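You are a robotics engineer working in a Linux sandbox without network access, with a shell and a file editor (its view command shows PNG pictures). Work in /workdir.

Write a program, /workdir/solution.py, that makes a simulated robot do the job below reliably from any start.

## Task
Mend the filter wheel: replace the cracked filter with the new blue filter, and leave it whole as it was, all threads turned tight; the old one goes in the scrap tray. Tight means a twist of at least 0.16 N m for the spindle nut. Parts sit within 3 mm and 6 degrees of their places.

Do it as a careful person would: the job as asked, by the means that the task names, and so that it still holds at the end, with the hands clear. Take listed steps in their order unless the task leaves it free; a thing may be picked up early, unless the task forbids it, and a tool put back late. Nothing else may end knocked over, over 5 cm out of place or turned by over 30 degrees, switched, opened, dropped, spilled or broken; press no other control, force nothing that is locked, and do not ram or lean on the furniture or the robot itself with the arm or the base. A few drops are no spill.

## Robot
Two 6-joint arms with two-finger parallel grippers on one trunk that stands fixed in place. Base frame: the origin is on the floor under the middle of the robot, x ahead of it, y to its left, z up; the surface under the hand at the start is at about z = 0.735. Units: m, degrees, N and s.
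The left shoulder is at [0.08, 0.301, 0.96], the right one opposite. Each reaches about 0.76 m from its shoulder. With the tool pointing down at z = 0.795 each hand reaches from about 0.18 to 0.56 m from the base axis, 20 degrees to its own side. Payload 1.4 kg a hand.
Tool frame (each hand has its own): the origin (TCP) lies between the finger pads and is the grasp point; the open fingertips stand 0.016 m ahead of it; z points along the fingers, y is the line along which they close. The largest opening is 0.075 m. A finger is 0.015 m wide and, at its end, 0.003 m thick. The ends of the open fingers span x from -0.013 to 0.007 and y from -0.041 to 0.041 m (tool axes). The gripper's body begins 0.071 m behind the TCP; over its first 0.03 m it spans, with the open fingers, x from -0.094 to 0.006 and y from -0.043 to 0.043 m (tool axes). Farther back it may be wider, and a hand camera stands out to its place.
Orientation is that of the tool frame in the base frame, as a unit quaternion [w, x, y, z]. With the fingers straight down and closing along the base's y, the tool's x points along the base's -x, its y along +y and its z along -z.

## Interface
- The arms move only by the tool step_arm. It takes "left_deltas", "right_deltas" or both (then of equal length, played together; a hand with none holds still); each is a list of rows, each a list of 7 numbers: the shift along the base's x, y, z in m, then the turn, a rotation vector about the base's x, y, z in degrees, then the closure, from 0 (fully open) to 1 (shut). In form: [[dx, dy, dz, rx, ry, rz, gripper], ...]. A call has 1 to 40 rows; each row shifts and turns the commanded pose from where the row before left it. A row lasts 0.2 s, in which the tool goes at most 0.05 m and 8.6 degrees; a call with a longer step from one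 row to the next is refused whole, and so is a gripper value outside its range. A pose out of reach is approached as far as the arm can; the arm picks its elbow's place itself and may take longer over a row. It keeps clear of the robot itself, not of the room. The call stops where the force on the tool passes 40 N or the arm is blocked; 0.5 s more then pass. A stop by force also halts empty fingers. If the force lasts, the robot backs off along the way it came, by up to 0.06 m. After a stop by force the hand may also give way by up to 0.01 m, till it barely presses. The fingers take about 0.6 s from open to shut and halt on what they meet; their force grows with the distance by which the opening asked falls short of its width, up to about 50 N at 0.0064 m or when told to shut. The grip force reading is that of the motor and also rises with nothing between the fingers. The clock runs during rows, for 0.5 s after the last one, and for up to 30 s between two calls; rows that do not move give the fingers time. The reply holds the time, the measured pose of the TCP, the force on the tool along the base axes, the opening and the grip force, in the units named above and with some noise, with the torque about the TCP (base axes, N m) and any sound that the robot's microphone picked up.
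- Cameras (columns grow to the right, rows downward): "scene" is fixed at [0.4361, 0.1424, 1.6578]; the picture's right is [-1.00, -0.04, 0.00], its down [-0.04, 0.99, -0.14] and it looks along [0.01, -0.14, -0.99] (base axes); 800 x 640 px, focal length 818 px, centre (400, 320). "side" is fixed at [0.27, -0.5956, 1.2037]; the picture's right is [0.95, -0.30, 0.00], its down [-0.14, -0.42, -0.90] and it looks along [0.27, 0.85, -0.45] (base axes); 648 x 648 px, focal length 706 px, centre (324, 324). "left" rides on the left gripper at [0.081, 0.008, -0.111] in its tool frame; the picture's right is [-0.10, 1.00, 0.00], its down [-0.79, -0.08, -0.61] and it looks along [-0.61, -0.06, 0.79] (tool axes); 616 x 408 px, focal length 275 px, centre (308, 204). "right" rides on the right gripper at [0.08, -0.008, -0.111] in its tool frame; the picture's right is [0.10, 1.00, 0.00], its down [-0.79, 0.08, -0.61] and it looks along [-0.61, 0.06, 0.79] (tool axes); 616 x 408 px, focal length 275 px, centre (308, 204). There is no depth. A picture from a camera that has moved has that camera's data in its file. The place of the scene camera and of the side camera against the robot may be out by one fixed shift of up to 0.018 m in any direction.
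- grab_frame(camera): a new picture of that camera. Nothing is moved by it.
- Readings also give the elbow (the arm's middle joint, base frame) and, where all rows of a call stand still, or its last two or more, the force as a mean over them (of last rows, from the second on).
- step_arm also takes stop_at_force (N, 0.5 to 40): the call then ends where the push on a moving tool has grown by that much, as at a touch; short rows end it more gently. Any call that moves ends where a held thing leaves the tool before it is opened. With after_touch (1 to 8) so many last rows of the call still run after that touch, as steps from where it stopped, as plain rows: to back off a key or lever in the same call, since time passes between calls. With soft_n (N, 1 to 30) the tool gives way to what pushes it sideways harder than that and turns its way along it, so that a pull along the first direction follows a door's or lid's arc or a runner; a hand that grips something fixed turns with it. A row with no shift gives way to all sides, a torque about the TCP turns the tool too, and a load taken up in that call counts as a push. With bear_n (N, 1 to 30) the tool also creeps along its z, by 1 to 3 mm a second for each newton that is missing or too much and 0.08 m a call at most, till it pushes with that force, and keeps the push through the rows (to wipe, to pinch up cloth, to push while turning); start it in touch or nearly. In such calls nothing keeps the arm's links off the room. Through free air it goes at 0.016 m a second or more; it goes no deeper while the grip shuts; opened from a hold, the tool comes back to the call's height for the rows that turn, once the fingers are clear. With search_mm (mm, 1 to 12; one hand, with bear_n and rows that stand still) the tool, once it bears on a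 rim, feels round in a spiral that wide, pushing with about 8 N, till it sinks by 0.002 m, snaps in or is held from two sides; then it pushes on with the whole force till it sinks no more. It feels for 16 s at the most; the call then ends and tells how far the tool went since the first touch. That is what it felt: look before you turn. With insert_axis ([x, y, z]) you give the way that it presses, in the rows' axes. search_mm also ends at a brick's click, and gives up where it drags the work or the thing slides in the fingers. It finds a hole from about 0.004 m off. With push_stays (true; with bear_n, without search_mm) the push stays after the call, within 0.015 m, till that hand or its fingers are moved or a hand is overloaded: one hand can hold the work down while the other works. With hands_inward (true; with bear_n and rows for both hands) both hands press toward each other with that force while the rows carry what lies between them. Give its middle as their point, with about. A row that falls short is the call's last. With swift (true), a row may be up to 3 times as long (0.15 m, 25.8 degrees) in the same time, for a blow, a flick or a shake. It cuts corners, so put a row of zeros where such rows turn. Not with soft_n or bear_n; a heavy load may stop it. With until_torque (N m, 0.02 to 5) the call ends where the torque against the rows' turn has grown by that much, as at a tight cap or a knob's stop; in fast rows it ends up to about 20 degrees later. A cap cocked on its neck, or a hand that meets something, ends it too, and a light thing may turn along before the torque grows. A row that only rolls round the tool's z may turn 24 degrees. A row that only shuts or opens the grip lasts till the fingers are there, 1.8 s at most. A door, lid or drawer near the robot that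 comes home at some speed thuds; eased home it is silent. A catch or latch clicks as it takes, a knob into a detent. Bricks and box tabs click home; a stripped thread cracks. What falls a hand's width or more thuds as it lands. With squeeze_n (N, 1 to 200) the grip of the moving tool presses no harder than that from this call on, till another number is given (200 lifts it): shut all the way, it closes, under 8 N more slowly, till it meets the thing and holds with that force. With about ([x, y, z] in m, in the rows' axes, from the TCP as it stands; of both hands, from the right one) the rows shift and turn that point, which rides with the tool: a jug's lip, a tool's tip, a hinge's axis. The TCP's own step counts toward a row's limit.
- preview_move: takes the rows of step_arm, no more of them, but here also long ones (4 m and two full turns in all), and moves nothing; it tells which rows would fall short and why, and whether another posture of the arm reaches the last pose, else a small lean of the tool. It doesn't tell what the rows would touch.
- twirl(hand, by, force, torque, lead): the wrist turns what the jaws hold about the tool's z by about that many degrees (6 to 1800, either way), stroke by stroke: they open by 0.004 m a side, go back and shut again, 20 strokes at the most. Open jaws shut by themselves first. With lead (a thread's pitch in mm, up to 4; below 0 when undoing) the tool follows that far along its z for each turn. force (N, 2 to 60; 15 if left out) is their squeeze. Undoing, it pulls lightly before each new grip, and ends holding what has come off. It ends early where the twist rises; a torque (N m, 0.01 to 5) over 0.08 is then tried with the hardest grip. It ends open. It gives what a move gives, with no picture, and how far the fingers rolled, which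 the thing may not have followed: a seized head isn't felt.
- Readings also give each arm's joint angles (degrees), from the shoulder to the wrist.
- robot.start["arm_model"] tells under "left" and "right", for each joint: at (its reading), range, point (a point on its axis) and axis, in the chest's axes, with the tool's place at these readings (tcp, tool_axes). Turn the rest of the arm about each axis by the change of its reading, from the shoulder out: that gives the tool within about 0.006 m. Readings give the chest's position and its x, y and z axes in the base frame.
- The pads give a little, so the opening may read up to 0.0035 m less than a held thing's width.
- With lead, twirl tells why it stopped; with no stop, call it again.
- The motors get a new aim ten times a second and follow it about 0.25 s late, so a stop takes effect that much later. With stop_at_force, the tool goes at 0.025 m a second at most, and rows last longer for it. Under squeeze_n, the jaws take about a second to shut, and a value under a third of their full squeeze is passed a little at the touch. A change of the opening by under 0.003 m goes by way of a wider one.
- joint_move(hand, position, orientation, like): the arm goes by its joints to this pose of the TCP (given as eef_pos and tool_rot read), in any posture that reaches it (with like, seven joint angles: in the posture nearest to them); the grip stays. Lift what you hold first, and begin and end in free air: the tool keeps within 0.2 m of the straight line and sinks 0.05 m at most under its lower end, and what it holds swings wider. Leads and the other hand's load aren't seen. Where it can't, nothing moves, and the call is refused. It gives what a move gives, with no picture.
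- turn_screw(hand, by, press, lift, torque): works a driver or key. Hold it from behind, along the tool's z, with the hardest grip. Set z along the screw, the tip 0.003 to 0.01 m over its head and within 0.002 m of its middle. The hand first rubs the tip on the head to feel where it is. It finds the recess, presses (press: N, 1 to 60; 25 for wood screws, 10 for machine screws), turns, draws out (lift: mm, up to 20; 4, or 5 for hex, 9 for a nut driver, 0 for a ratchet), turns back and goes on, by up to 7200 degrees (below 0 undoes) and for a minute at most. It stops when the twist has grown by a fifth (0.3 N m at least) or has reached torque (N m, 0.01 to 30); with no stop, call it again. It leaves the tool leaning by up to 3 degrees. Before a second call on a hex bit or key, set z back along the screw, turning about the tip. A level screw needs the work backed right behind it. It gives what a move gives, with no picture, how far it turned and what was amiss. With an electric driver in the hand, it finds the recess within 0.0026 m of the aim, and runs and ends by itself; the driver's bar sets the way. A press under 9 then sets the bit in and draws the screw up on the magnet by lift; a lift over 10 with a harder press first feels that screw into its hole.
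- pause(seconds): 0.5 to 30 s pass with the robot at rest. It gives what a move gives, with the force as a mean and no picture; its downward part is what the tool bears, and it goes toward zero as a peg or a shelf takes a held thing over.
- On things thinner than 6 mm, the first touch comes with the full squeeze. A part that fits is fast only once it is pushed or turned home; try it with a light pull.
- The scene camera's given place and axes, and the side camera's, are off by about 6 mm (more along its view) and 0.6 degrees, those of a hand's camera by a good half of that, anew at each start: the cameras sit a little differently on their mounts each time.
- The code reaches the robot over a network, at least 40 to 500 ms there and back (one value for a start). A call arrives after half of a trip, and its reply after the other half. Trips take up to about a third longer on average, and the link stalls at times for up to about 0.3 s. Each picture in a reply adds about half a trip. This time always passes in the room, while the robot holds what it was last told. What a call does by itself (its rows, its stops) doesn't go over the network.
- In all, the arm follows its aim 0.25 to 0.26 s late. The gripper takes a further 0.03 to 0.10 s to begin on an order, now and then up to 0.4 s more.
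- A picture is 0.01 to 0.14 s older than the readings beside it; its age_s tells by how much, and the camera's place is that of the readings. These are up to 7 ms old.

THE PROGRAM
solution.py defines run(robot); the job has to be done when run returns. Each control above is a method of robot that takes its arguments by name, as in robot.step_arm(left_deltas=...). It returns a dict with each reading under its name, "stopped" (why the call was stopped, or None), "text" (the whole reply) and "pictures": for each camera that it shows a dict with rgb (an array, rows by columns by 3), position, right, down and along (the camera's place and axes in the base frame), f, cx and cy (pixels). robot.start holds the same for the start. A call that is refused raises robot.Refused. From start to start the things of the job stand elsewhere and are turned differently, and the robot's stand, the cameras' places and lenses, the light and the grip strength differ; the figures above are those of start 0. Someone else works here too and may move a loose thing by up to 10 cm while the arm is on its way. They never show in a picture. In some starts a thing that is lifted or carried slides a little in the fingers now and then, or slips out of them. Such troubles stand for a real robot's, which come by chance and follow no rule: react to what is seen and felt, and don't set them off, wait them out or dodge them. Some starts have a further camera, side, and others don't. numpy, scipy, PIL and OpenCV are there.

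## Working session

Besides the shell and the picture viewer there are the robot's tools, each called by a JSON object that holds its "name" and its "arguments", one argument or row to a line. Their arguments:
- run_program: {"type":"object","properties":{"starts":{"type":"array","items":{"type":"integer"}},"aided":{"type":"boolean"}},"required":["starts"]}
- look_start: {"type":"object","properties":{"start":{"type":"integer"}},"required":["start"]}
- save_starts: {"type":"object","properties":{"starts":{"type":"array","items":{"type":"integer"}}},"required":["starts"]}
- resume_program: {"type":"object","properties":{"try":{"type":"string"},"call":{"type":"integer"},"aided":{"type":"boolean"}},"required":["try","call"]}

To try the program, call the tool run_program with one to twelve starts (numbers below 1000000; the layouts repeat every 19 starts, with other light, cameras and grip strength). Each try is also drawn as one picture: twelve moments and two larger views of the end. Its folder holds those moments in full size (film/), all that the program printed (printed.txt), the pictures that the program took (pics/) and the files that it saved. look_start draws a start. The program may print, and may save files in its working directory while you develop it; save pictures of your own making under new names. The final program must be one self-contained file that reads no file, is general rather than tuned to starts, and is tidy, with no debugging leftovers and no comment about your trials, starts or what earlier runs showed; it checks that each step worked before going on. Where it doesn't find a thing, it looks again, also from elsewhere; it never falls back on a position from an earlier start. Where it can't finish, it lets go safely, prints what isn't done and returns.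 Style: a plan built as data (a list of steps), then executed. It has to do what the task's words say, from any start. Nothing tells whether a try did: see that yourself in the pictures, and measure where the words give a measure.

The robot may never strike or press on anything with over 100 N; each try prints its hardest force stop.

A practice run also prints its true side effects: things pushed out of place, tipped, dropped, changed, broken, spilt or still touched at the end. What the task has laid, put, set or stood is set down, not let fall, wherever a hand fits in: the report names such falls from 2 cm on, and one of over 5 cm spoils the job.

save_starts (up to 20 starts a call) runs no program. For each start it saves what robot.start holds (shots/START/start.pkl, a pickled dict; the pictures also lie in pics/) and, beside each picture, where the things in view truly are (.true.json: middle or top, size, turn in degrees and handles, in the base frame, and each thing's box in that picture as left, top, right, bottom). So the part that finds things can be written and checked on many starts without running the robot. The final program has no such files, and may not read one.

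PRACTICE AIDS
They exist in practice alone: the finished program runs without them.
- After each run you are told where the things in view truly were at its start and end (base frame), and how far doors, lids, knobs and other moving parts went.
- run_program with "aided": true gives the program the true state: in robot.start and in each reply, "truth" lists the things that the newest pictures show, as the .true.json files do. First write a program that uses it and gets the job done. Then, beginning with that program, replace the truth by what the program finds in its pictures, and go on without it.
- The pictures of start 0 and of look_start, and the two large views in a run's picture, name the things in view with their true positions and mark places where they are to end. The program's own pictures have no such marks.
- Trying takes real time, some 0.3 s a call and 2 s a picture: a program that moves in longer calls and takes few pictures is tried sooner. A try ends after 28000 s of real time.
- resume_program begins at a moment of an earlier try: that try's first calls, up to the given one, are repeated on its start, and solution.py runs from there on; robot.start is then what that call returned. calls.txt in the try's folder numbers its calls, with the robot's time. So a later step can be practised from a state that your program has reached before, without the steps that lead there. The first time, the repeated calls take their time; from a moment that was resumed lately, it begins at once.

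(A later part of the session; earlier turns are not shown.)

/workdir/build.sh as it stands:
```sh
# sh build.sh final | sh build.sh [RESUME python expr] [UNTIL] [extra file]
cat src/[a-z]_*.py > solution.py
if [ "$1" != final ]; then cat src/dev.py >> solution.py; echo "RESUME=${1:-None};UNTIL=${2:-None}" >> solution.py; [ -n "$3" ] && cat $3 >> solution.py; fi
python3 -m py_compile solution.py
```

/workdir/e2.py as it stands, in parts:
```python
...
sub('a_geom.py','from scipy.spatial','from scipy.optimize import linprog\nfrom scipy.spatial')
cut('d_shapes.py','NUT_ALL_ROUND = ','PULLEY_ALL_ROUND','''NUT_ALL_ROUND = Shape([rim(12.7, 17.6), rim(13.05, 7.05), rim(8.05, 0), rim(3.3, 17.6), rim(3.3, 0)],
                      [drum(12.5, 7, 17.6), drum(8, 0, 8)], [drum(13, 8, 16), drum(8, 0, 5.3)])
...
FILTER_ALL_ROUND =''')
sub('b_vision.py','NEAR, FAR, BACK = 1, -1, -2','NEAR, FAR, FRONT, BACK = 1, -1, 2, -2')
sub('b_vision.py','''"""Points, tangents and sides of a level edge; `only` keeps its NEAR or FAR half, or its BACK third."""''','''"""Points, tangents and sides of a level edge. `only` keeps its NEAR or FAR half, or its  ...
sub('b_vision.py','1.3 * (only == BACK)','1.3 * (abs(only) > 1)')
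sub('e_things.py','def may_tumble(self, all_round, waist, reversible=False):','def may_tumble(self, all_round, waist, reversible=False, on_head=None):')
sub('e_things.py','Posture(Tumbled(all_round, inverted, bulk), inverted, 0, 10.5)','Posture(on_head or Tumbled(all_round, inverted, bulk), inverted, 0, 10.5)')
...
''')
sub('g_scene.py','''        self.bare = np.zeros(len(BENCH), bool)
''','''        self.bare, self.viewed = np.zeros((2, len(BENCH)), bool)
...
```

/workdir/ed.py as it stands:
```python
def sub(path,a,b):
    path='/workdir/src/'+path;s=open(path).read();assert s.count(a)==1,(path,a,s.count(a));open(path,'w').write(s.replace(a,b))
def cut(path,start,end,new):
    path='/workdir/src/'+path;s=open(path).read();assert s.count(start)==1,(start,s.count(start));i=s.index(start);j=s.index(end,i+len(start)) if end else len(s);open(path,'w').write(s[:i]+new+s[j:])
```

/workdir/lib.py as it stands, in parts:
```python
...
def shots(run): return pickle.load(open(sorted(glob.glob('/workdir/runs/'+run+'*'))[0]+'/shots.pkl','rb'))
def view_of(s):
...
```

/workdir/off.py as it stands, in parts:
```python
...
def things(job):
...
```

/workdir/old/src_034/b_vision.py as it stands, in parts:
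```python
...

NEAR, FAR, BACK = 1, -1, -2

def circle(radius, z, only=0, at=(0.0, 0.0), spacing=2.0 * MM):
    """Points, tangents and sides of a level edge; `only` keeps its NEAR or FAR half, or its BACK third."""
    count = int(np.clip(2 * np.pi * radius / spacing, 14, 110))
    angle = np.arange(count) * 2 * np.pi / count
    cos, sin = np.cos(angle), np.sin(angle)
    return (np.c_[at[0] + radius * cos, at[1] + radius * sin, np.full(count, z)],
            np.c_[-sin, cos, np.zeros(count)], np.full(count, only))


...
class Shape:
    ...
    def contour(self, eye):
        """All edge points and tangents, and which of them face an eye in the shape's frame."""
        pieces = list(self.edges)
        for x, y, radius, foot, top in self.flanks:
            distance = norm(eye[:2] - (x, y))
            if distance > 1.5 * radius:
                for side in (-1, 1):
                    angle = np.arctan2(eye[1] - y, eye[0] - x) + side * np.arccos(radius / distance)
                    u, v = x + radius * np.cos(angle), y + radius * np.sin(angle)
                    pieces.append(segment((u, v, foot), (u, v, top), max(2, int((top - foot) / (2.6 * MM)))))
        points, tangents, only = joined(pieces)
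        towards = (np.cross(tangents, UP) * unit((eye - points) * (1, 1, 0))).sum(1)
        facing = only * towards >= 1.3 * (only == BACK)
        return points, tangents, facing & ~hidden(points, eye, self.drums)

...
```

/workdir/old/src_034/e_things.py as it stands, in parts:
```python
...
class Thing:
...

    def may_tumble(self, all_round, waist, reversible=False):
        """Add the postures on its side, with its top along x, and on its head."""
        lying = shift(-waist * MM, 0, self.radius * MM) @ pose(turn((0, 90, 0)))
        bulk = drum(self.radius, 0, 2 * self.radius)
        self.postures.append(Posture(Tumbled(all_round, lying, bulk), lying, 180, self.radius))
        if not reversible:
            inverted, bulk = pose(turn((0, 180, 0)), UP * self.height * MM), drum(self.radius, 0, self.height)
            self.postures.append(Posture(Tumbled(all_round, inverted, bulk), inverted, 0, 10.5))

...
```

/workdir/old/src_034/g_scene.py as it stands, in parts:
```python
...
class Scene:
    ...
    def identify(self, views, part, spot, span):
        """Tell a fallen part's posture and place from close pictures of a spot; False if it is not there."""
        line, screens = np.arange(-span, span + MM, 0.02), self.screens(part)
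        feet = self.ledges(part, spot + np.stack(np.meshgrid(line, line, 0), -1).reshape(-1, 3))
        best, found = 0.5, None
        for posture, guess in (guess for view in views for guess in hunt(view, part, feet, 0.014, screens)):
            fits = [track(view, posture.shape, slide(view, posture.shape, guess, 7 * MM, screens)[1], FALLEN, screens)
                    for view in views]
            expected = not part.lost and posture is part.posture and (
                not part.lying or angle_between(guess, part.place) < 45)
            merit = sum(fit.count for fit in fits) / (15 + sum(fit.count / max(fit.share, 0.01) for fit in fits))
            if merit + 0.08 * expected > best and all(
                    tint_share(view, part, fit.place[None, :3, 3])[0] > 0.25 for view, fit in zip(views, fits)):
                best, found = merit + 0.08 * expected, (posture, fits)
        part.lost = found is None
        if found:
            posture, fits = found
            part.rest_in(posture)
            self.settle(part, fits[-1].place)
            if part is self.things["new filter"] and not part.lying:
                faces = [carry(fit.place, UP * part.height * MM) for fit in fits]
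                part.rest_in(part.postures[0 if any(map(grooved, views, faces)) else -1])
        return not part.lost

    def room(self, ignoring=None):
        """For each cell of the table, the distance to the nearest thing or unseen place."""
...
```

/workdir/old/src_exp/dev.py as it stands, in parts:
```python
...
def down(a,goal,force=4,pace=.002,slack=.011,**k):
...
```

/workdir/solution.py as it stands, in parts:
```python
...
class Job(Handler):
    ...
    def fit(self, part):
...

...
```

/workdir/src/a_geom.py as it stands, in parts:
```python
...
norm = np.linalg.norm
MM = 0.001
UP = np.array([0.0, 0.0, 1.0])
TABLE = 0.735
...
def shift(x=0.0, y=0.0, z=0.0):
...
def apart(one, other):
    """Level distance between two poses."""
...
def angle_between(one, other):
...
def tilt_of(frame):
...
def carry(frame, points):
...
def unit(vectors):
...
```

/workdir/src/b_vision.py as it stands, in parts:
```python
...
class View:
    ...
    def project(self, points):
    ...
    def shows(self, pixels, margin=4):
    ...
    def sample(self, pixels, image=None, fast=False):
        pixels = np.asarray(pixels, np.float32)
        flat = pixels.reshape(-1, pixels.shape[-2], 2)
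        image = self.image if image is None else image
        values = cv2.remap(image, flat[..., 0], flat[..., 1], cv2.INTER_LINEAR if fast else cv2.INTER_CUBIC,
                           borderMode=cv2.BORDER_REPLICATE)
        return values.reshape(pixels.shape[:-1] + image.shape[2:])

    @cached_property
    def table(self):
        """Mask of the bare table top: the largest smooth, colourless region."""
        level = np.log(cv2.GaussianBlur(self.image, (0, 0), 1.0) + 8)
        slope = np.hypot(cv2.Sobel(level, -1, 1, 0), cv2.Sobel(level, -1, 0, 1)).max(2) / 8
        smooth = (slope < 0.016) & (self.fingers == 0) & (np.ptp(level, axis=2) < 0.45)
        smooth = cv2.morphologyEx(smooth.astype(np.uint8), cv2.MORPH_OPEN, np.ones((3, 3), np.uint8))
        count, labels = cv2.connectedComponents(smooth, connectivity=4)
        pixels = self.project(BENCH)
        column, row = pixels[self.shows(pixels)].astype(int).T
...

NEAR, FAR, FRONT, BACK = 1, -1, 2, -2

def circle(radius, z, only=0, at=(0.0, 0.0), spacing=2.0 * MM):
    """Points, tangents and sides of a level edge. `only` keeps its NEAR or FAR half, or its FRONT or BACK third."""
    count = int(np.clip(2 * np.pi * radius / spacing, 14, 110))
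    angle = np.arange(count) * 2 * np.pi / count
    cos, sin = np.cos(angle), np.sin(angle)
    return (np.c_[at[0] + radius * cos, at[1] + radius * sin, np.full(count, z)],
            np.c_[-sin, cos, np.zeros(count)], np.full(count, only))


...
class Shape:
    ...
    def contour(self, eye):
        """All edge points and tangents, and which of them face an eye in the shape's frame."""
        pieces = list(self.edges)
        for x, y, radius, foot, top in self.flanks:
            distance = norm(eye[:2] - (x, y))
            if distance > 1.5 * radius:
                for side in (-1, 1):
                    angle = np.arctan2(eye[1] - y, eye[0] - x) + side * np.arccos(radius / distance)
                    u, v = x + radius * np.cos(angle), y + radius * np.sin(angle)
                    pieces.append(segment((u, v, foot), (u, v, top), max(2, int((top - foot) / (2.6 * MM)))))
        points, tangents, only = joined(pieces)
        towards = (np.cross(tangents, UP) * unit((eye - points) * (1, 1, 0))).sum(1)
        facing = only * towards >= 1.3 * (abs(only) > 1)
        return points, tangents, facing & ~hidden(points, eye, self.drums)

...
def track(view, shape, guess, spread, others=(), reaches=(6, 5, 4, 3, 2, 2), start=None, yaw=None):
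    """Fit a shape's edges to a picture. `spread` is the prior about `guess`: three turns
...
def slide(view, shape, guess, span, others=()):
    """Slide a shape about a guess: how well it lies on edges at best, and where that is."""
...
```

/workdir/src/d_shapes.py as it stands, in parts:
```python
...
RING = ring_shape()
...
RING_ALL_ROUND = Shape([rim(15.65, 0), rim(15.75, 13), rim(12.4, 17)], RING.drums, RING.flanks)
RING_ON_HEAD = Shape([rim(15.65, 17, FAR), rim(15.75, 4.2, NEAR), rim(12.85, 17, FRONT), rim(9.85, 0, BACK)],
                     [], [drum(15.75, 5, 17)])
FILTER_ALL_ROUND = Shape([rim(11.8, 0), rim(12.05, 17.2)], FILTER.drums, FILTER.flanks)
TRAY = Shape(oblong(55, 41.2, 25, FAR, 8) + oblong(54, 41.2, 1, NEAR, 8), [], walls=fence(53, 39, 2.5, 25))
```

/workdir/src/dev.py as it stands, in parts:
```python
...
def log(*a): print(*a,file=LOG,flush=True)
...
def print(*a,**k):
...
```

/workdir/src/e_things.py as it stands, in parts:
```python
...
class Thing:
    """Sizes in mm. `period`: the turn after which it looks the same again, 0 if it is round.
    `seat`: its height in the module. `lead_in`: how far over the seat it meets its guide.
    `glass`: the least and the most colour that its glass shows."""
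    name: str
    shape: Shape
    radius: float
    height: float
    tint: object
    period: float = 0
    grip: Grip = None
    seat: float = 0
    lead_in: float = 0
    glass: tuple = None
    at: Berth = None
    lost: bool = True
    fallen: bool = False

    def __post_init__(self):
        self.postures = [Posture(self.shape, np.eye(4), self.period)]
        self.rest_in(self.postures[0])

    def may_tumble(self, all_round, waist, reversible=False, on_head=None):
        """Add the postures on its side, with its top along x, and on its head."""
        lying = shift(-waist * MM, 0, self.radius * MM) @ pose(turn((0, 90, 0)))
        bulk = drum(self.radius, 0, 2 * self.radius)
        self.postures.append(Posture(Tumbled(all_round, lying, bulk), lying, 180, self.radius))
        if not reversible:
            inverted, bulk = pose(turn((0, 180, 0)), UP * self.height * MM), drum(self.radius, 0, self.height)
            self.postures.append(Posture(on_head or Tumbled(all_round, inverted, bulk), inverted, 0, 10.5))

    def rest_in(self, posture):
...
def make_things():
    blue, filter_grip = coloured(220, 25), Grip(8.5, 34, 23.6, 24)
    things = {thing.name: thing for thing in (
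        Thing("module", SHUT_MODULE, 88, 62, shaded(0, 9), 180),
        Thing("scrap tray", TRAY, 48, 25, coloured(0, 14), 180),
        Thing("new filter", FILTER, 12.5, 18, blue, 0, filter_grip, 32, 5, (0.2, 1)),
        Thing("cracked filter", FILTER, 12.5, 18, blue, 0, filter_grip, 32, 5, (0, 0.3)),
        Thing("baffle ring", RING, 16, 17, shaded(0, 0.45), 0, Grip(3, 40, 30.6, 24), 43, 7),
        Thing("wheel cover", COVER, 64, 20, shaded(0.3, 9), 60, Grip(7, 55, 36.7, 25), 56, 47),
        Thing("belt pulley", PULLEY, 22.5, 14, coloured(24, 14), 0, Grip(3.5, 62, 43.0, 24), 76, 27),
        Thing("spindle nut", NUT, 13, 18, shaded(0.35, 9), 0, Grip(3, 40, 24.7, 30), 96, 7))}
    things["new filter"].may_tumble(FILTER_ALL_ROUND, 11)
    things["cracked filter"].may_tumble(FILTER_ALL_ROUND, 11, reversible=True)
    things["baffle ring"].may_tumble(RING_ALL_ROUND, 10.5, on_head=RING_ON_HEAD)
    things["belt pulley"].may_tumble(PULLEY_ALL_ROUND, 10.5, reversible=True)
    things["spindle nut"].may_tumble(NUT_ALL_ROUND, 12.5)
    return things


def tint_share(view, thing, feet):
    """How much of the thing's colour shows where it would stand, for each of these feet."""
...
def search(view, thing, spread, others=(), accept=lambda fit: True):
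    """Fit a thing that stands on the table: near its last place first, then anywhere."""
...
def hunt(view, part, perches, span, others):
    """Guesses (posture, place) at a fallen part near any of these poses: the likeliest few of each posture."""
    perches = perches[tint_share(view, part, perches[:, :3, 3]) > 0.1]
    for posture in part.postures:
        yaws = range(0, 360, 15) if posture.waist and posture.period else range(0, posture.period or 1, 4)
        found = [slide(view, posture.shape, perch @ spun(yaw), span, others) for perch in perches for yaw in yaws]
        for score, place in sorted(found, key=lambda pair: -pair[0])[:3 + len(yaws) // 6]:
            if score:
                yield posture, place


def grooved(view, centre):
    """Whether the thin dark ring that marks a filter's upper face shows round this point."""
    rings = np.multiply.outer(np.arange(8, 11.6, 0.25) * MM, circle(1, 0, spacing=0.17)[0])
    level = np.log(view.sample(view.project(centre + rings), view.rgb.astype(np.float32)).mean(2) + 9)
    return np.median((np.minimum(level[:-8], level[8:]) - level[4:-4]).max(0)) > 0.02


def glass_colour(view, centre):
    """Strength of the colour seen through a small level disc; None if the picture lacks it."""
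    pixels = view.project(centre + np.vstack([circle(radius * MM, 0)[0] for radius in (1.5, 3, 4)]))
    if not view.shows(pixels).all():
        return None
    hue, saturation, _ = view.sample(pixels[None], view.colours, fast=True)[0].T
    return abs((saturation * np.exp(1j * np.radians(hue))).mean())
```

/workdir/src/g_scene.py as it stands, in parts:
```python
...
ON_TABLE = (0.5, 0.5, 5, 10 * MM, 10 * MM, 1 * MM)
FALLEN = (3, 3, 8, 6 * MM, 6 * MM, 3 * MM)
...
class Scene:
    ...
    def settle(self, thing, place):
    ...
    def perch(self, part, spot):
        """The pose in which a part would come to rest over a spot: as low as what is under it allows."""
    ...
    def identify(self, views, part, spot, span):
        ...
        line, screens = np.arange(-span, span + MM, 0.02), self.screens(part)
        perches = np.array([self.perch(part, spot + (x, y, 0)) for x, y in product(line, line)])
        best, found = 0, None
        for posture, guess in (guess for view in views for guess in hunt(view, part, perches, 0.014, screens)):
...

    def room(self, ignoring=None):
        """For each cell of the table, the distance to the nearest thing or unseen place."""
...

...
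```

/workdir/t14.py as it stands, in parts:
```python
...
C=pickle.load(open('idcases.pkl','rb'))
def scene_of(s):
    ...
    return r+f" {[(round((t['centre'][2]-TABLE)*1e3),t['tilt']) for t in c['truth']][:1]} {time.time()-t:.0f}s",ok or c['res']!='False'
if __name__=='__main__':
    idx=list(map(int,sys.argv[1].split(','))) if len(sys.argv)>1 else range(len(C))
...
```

```bash
cd /workdir && cat > t15.py <<'E'
from t14 import *
def merits(i):
    c=C[i];sc=scene_of(c['shots'][1]);part=sc.things[c['name']];part.lost=True
    views=[view_of(s) for s in c['shots']];spot,span=c['spot'],c['span']
    line, screens = np.arange(-span, span + MM, 0.02), sc.screens(part)
    perches = np.array([sc.perch(part, spot + (x, y, 0)) for x, y in product(line, line)]);B={}
    for posture, guess in (guess for view in views for guess in hunt(view, part, perches, 0.014, screens)):
        fits = [track(view, posture.shape, slide(view, posture.shape, guess, 7 * MM, screens)[1], FALLEN, screens) for view in views]
        m=sum(fit.count for fit in fits) / (15 + sum(fit.count / max(fit.share, 0.01) for fit in fits));k=part.postures.index(posture)
        if m>B.get(k,(0,))[0]: B[k]=(m,fits,guess)
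    T=c['truth'][:1]
    return f"{i} {c['name'][:6]} T{T[0]['tilt'] if T else '?'} "+' | '.join(f"{k}: {m:.2f} n{[f.count for f in fits]} z{[round((f.place-g)[2,3]*1e3) for f in fits]} t{[round(tilt_of(f.place)) for f in fits]} d{apart(fits[0].place,fits[1].place)*1e3:.0f}" for k,(m,fits,g) in sorted(B.items()))
if __name__=='__main__':
    with Pool(2) as p:
        for r in p.imap(merits,map(int,sys.argv[1].split(','))): print(r,flush=True)
E
OMP_NUM_THREADS=1 python3 t15.py 26,79,80,81,69,42,51,68,31,54,65,71,74,76,106,2,3,44,52,105
```

```text
26 baffle T0 0: 0.40 n[11, 12] z[2, 0] t[2, 2] d11 | 1: 0.51 n[28, 19] z[1, 0] t[10, 1] d2 | 2: 0.47 n[0, 15] z[0, -1] t[0, 1] d9
79 baffle T180 0: 0.81 n[61, 61] z[2, 2] t[2, 3] d1 | 1: 0.44 n[49, 45] z[-8, -7] t[3, 5] d2 | 2: 0.85 n[70, 71] z[-2, -2] t[1, 0] d1
80 baffle T90 0: 0.27 n[24, 18] z[1, -1] t[4, 3] d8 | 1: 0.69 n[71, 85] z[-3, -3] t[2, 1] d2 | 2: 0.30 n[32, 18] z[2, -5] t[13, 2] d4
81 baffle T0 0: 0.76 n[59, 57] z[-2, -2] t[3, 3] d1 | 1: 0.36 n[42, 35] z[-7, -7] t[17, 8] d5 | 2: 0.79 n[65, 67] z[-6, -6] t[2, 2] d0
69 spindl T180 0: 0.63 n[72, 55] z[-4, -2] t[7, 7] d2 | 1: 0.44 n[44, 53] z[-11, -5] t[5, 1] d3 | 2: 0.69 n[85, 80] z[1, 1] t[2, 1] d2
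42 spindl T180 0: 0.53 n[58, 50] z[-2, -6] t[5, 5] d3 | 1: 0.44 n[46, 51] z[-8, -3] t[4, 4] d2 | 2: 0.65 n[80, 74] z[2, -2] t[1, 2] d3
51 spindl T180 0: 0.53 n[56, 52] z[-7, -8] t[6, 6] d1 | 1: 0.47 n[52, 51] z[-2, -4] t[0, 1] d3 | 2: 0.70 n[93, 74] z[-3, -2] t[3, 2] d1
68 spindl T180 0: 0.55 n[53, 57] z[4, -1] t[2, 5] d8 | 1: 0.61 n[26, 16] z[1, -1] t[3, 2] d6 | 2: 0.73 n[85, 88] z[0, 0] t[1, 1] d1
31 spindl T0 0: 0.66 n[61, 73] z[-1, -2] t[8, 1] d2 | 1: 0.33 n[40, 33] z[-11, 8] t[1, 2] d13 | 2: 0.41 n[57, 39] z[-5, 6] t[1, 9] d7
54 spindl T0 0: 0.75 n[79, 74] z[-2, -2] t[1, 2] d1 | 1: 0.41 n[40, 48] z[4, 7] t[5, 5] d4 | 2: 0.44 n[54, 49] z[6, 4] t[13, 11] d1
65 spindl T0 0: 0.85 n[89, 85] z[-1, -2] t[0, 1] d0 | 1: 0.49 n[53, 49] z[-4, 15] t[6, 11] d10 | 2: 0.43 n[47, 53] z[2, -2] t[4, 5] d4
71 spindl T0 0: 0.74 n[78, 73] z[1, 0] t[2, 1] d1 | 1: 0.39 n[37, 49] z[0, -9] t[5, 4] d8 | 2: 0.46 n[56, 52] z[6, 4] t[7, 8] d2
74 spindl T0 0: 0.63 n[63, 65] z[-2, -2] t[8, 3] d1 | 1: 0.43 n[45, 51] z[-1, 0] t[2, 3] d3 | 2: 0.47 n[54, 59] z[2, 2] t[5, 6] d1
76 spindl T0 0: 0.74 n[69, 81] z[-2, -3] t[7, 2] d2 | 1: 0.41 n[47, 45] z[-13, -4] t[2, 1] d6 | 2: 0.51 n[61, 60] z[-6, 1] t[2, 4] d6
106 spindl T0 0: 0.70 n[69, 74] z[2, 4] t[0, 1] d0 | 1: 0.49 n[0, 33] z[0, 2] t[0, 16] d11 | 2: 0.45 n[35, 31] z[-10, -10] t[7, 2] d3
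2 spindl T90 0: 0.35 n[37, 34] z[-5, 0] t[6, 6] d3 | 1: 0.62 n[67, 71] z[-6, -1] t[3, 1] d3 | 2: 0.42 n[42, 57] z[-15, 8] t[7, 5] d13
3 spindl T90 0: 0.36 n[38, 36] z[-10, -2] t[11, 5] d5 | 1: 0.57 n[66, 62] z[-5, -1] t[4, 2] d4 | 2: 0.38 n[45, 45] z[-15, -2] t[5, 7] d9
44 spindl T90 0: 0.45 n[47, 45] z[3, -10] t[3, 10] d5 | 1: 0.73 n[82, 79] z[0, -6] t[0, 1] d5 | 2: 0.43 n[50, 51] z[-1, -10] t[15, 7] d10
52 spindl T90 0: 0.46 n[54, 40] z[-10, -10] t[13, 8] d14 | 1: 0.69 n[79, 74] z[-2, -8] t[0, 4] d5 | 2: 0.41 n[52, 47] z[-9, -1] t[3, 2] d7
105 cracke T? 0: 0.28 n[7, 42] z[-2, 0] t[2, 27] d12 | 1: 0.58 n[53, 40] z[8, 1] t[1, 23] d21
```

```bash
cd /workdir && cat > e3.py <<'E'
from ed import *
cut('d_shapes.py','RING_ON_HEAD = ','FILTER_ALL_ROUND =','')
sub('b_vision.py','NEAR, FAR, FRONT, BACK = 1, -1, 2, -2','NEAR, FAR, BACK = 1, -1, -2')
sub('b_vision.py','''"""Points, tangents and sides of a level edge. `only` keeps its NEAR or FAR half, or its FRONT or BACK third."""''','''"""Points, tangents and sides of a level edge; `only` keeps its NEAR or FAR half, or its BACK third."""''')
sub('b_vision.py','1.3 * (abs(only) > 1)','1.3 * (only == BACK)')
sub('e_things.py','reversible=False, on_head=None):','reversible=False):')
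sub('e_things.py','on_head or Tumbled','Tumbled')
sub('e_things.py',', on_head=RING_ON_HEAD','')
E
python3 e3.py; cat > t16.py <<'E'
from t14 import *
for i in (79,81):
    c=C[i];sc=scene_of(c['shots'][1]);part=sc.things[c['name']];p=c['spot']+np.array(c['d'].strip('[]').split(),float)*MM
    for k in (0,2):
        for s in c['shots']:
            v=view_of(s);sh=part.postures[k].shape;f=track(v,sh,slide(v,sh,shift(*p[:2],TABLE),.007)[1],FALLEN)
            top=carry(f.place,UP*.017);to=unit((v.eye-top)*(1,1,0))
            print(i,k,f"{f.share:.2f}",v.sample(v.project(top+np.outer(np.arange(16,-13,-1.5)*MM,to))[None]).mean(2)[0].round().astype(int))
print(np.arange(16,-13,-1.5))
E
python3 t16.py
```

```text
79 0 0.90 [25 25 26 25 23 19 17 16 16  6 13  6  6 11 11  5  6 18 26 60]
79 0 0.90 [29 40 42 41 40 38 35 34 35  6 10  6  7 11  9  7  7 18 25 64]
79 2 0.94 [18 35 26 25 26 25 22 19 16 16 15  6 12  6  6 12 11  5  6 18]
79 2 0.93 [21 32 40 41 42 41 40 37 35 34 34  4 10  6  7 11  9  7  7 15]
81 0 0.86 [19 14 15 21 15 15 16 16 15 17 17 17 14 10  7  7 10 25 29 62]
81 0 0.84 [34 16 16 30 37 38 38 38 35 34 31 29 26 10  8 10 11 21 24 57]
81 2 0.90 [14 20 19 13 17 21 14 15 16 16 15 17 17 17 12 10  7  7 10 25]
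81 2 0.94 [20 35 34 13 17 35 38 37 39 37 35 34 30 28 26 10  8 10 11 21]
[ 16.   14.5  13.   11.5  10.    8.5   7.    5.5   4.    2.5   1.   -0.5  -2.   -3.5  -5.   -6.5  -8.   -9.5 -11.  -12.5]
```

```bash
cd /workdir && cat > e4.py <<'E'
from ed import *
sub('e_things.py','''    `glass`: the least and the most colour that its glass shows."""''','''    `glass`: the least and the most colour that its glass shows. `right_way_up`: the test of a
    picture for a part whose outline is much the same on its head."""''')
sub('e_things.py','''    glass: tuple = None
''','''    glass: tuple = None
    right_way_up: object = None
''')
sub('e_things.py','32, 5, (0.2, 1)),','32, 5, (0.2, 1), grooved),')
sub('e_things.py','43, 7),','43, 7, None, wide_below),')
sub('e_things.py','''    for posture in part.postures:
        yaws''','''    for posture in part.postures[:2 if part.right_way_up else 3]:
        yaws''')
cut('e_things.py','def grooved(','def glass_colour','''def grooved(view, place):
    """Whether a filter shows the thin dark ring that marks its upper face."""
    rings = np.multiply.outer(np.arange(8, 11.6, 0.25) * MM, circle(1, 0, spacing=0.17)[0])
    level = view.brightness(carry(place, UP * 18 * MM) + rings)
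    return np.median((np.minimum(level[:-8], level[8:]) - level[4:-4]).max(0)) > 0.02


def wide_below(view, place):
    """Whether the table shows through a baffle ring as far back as it does with the wide end down."""
    back, steps = unit((place[:3, 3] - view.eye) * (1, 1, 0)), np.arange(4, 18)
    level = view.brightness(place[:3, 3] + np.outer(steps * MM, back))
    return steps[1 + np.argmax(level[:-2] - level[2:])] > 11


''')
sub('b_vision.py','''    @cached_property
    def table(self):''','''    def brightness(self, points):
        """On a logarithmic scale, from the picture as sharp as it came."""
        return np.log(self.sample(self.project(points), self.rgb.astype(np.float32)).mean(-1).clip(0) + 9)

    @cached_property
    def table(self):''')
cut('g_scene.py','        best, found = 0, None','    def room(self','''        best, found = 0.5, None
        for posture, guess in (guess for view in views for guess in hunt(view, part, perches, 0.014, screens)):
            fits = [track(view, posture.shape, slide(view, posture.shape, guess, 7 * MM, screens)[1], FALLEN, screens)
                    for view in views]
            place, count = max(fits, key=lambda fit: fit.share).place, sum(fit.count for fit in fits)
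            merit = count / (15 + sum(fit.count / max(fit.share, 0.01) for fit in fits))
            if not part.lost and posture is part.posture and (not part.lying or angle_between(guess, part.place) < 45):
                merit += 0.08
            if merit > best and count > 60 and place[2, 3] > self.perch(part, place[:3, 3])[2, 3] - 0.015 and all(
                    tint_share(view, part, fit.place[None, :3, 3])[0] > 0.25 for view, fit in zip(views, fits)):
                best, found = merit, (posture, place, [fit.place for fit in fits])
        part.lost = found is None
        if found:
            posture, place, places = found
            part.rest_in(posture)
            self.settle(part, place)
            if part.upright and part.right_way_up and not any(map(part.right_way_up, views, places)):
                part.rest_in(part.postures[-1])
        return not part.lost

''')
E
python3 e4.py; OMP_NUM_THREADS=1 python3 t14.py 0,1,26,33,69,72,73,79,80,81,105; cat > t17.py <<'E'
from t14 import *
# ring test on ordinary hand views of the parked (upright) ring; tray search with the right hand
R=[]
for run in ('027_start100','027_start102','027_start104','027_start105','027_start108','027_start109','034_start1','034_start6','034_start9'):
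    for s in shots(run):
        if s['tag']=='l:close_in' and s['step']==8:
            v=view_of(s);p=s['places']['baffle ring'][0]
            if s['places']['baffle ring'][1]: continue
            f=track(v,RING,p,FALLEN);ray=v.eye-p[:3,3]
            R.append((round(np.degrees(np.arccos(ray[2]/norm(ray)))),int(wide_below(v,f.place))))
print(sorted(R))
S=shots('034_start3')
for i in (117,118,129,130):
    sc=scene_of(S[i]);sc.tray.lost=False;f=search(view_of(S[i]),sc.tray,ON_TABLE,sc.screens(sc.tray));print(i,f and (f.share,(f.place-sc.tray.place)[:3,3]*1e3))
E
python3 t17.py
```

```text
0 029_start98 new filte was 1 now 1 z-2.8 tilt0 [(13, 90)] 2s
1 029_start98 new filte was 0 now 2 z-0.9 tilt0 [(9, 180)] 2s
26 034_start0 baffle ri was False now False [(51, 0)] 11s
33 034_start1 new filte was 0 now 0 z-0.6 tilt0 [(9, 0)] 3s
69 034_start4 spindle n was 2 now 2 z0.8 tilt0 [(9, 180)] 3s
72 034_start4 new filte was 2 now 2 z3.0 tilt0 [(9, 180)] 2s
73 034_start4 new filte was 2 now 2 z2.1 tilt0 [(9, 180)] 2s
79 034_start7 baffle ri was 2 now 2 z1.9 tilt0 [(8, 180)] 5s
80 034_start7 baffle ri was 1 now 1 z-2.7 tilt0 [(15, 90)] 3s
81 034_start7 baffle ri was 2 now 0 z-1.8 tilt0 [(8, 0)] 3s
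105 034_start8 cracked f was 1 now 1 z8.1 tilt0 [] 2s
[(30, 0), (30, 0), (30, 1), (31, 0), (31, 0), (31, 0), (31, 1), (32, 0), (33, 1), (34, 1), (34, 1), (34, 1), (34, 1), (35, 1), (35, 1), (35, 1), (36, 1), (36, 1), (36, 1), (37, 1), (37, 1), (37, 1), (38, 1), (38, 1), (38, 1), (39, 1), (39, 1), (39, 1), (40, 1), (40, 1), (40, 1), (40, 1), (40, 1), (41, 1), (41, 1), (41, 1), (41, 1), (42, 1), (42, 1), (42, 1), (43, 1), (45, 1)]
117 (np.float64(0.75), array([ -3.26,  -4.04, -12.89]))
118 (np.float64(0.7217391304347827), array([ -3.35,  -4.14, -12.86]))
129 (np.float64(0.7431192660550459), array([ -3.68,  -4.18, -12.58]))
130 None
```

```bash
cd /workdir && cat > t17.py <<'E'
from t14 import *
ims=[]
def prof(v,p):
    back=unit((p[:3,3]-v.eye)*(1,1,0));return np.round(np.exp(v.brightness(p[:3,3]+np.outer(np.arange(2,20)*MM,back)))-9).astype(int)
for run in ('027_start100','027_start102','027_start104','027_start105','027_start108','027_start109','034_start1','034_start6','034_start9'):
    for s in shots(run):
        if s['tag']=='l:close_in' and s['step']==8:
            v=view_of(s);p=s['places']['baffle ring'][0]
            if s['places']['baffle ring'][1]: continue
            f=track(v,RING,p,FALLEN);ray=v.eye-p[:3,3];a=round(np.degrees(np.arccos(ray[2]/norm(ray))))
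            if a<34: print(run,a,f"{f.share:.2f} tilt{tilt_of(f.place):.0f}",int(wide_below(v,f.place)),prof(v,f.place))
for i in (79,81):
    c=C[i];p=c['spot']+np.array(c['d'].strip('[]').split(),float)*MM
    for s in c['shots']:
        v=view_of(s);f=track(v,RING,slide(v,RING,shift(*p[:2],TABLE),.007)[1],FALLEN);ray=v.eye-p;print(i,round(np.degrees(np.arccos(ray[2]/norm(ray)))),prof(v,f.place))
E
python3 t17.py
```

```text
027_start102 31 0.94 tilt2 0 [26 25 26 26 35 45 42 30 26 25 24 24 14 16 15 14 14 12]
027_start104 30 0.93 tilt2 1 [48 48 46 48 57 55 43 32 28 24 23 24  9 23 15 16 15 15]
027_start105 32 0.00 tilt0 0 [131 131 131 131 130 130 132 131 132 132 132 133 132 132 132 133 133 132]
027_start105 33 0.97 tilt2 1 [57 59 56 57 60 62 61 53 49 48 49 47 26 14 22 18 16 19]
027_start108 31 0.94 tilt2 0 [37 35 33 37 46 50 42 29 25 24 23 19 14 17 19 17 16 15]
027_start109 30 0.94 tilt2 0 [39 36 35 34 43 49 42 28 23 23 23 19 16 17 16 14 13 13]
034_start1 30 0.91 tilt3 0 [31 29 27 23 24 30 26 16 13 13 12 10  8 11 10  9  7  9]
034_start6 31 0.94 tilt2 0 [39 38 36 43 48 52 38 21 22 22 21 20  7 26 14 13 14 24]
034_start9 31 0.94 tilt2 1 [62 58 56 54 57 59 50 33 29 27 27 23 12 20 19 16 15 16]
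79 28 [18 18 16 16 16 16  6  6 16  6  6  7  6 12 11 11  6  5]
79 28 [38 36 34 34 34 38  9  3 11  6  7  7  9 11 10  9  6  8]
81 27 [14 17 16 16 15 15 17 17 17 17 17 15  9 10  7  7  6 10]
81 26 [37 39 38 37 36 34 34 31 30 30 26 30  6 10  7  9 10 11]
```

```bash
cd /workdir && cat > e5.py <<'E'
from ed import *
cut('e_things.py','    back, steps = unit(','def glass_colour','''    back = unit((place[:3, 3] - view.eye) * (1, 1, 0))
    floor, wall = view.brightness(place[:3, 3] + np.multiply.outer(MM * np.array([range(9, 13), range(15, 19)]), back))
    return floor.mean() > wall.mean() + 0.03


''')
E
python3 e5.py; python3 t17.py | cut -c1-34;OMP_NUM_THREADS=1 python3 t14.py 79,81; sh build.sh None None x_drop.py
```

```text
027_start102 31 0.94 tilt2 1 [26 2
027_start104 30 0.93 tilt2 1 [48 4
027_start105 32 0.00 tilt0 0 [131 
027_start105 33 0.97 tilt2 1 [57 5
027_start108 31 0.94 tilt2 1 [37 3
027_start109 30 0.94 tilt2 1 [39 3
034_start1 30 0.91 tilt3 1 [31 29 
034_start6 31 0.94 tilt2 1 [39 38 
034_start9 31 0.94 tilt2 1 [62 58 
79 28 [18 18 16 16 16 16  6  6 16 
79 28 [38 36 34 34 34 38  9  3 11 
81 27 [14 17 16 16 15 15 17 17 17 
81 26 [37 39 38 37 36 34 34 31 30 
79 034_start7 baffle ri was 2 now 2 z1.9 tilt0 [(8, 180)] 5s
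81 034_start7 baffle ri was 2 now 0 z-1.8 tilt0 [(8, 0)] 4s
```

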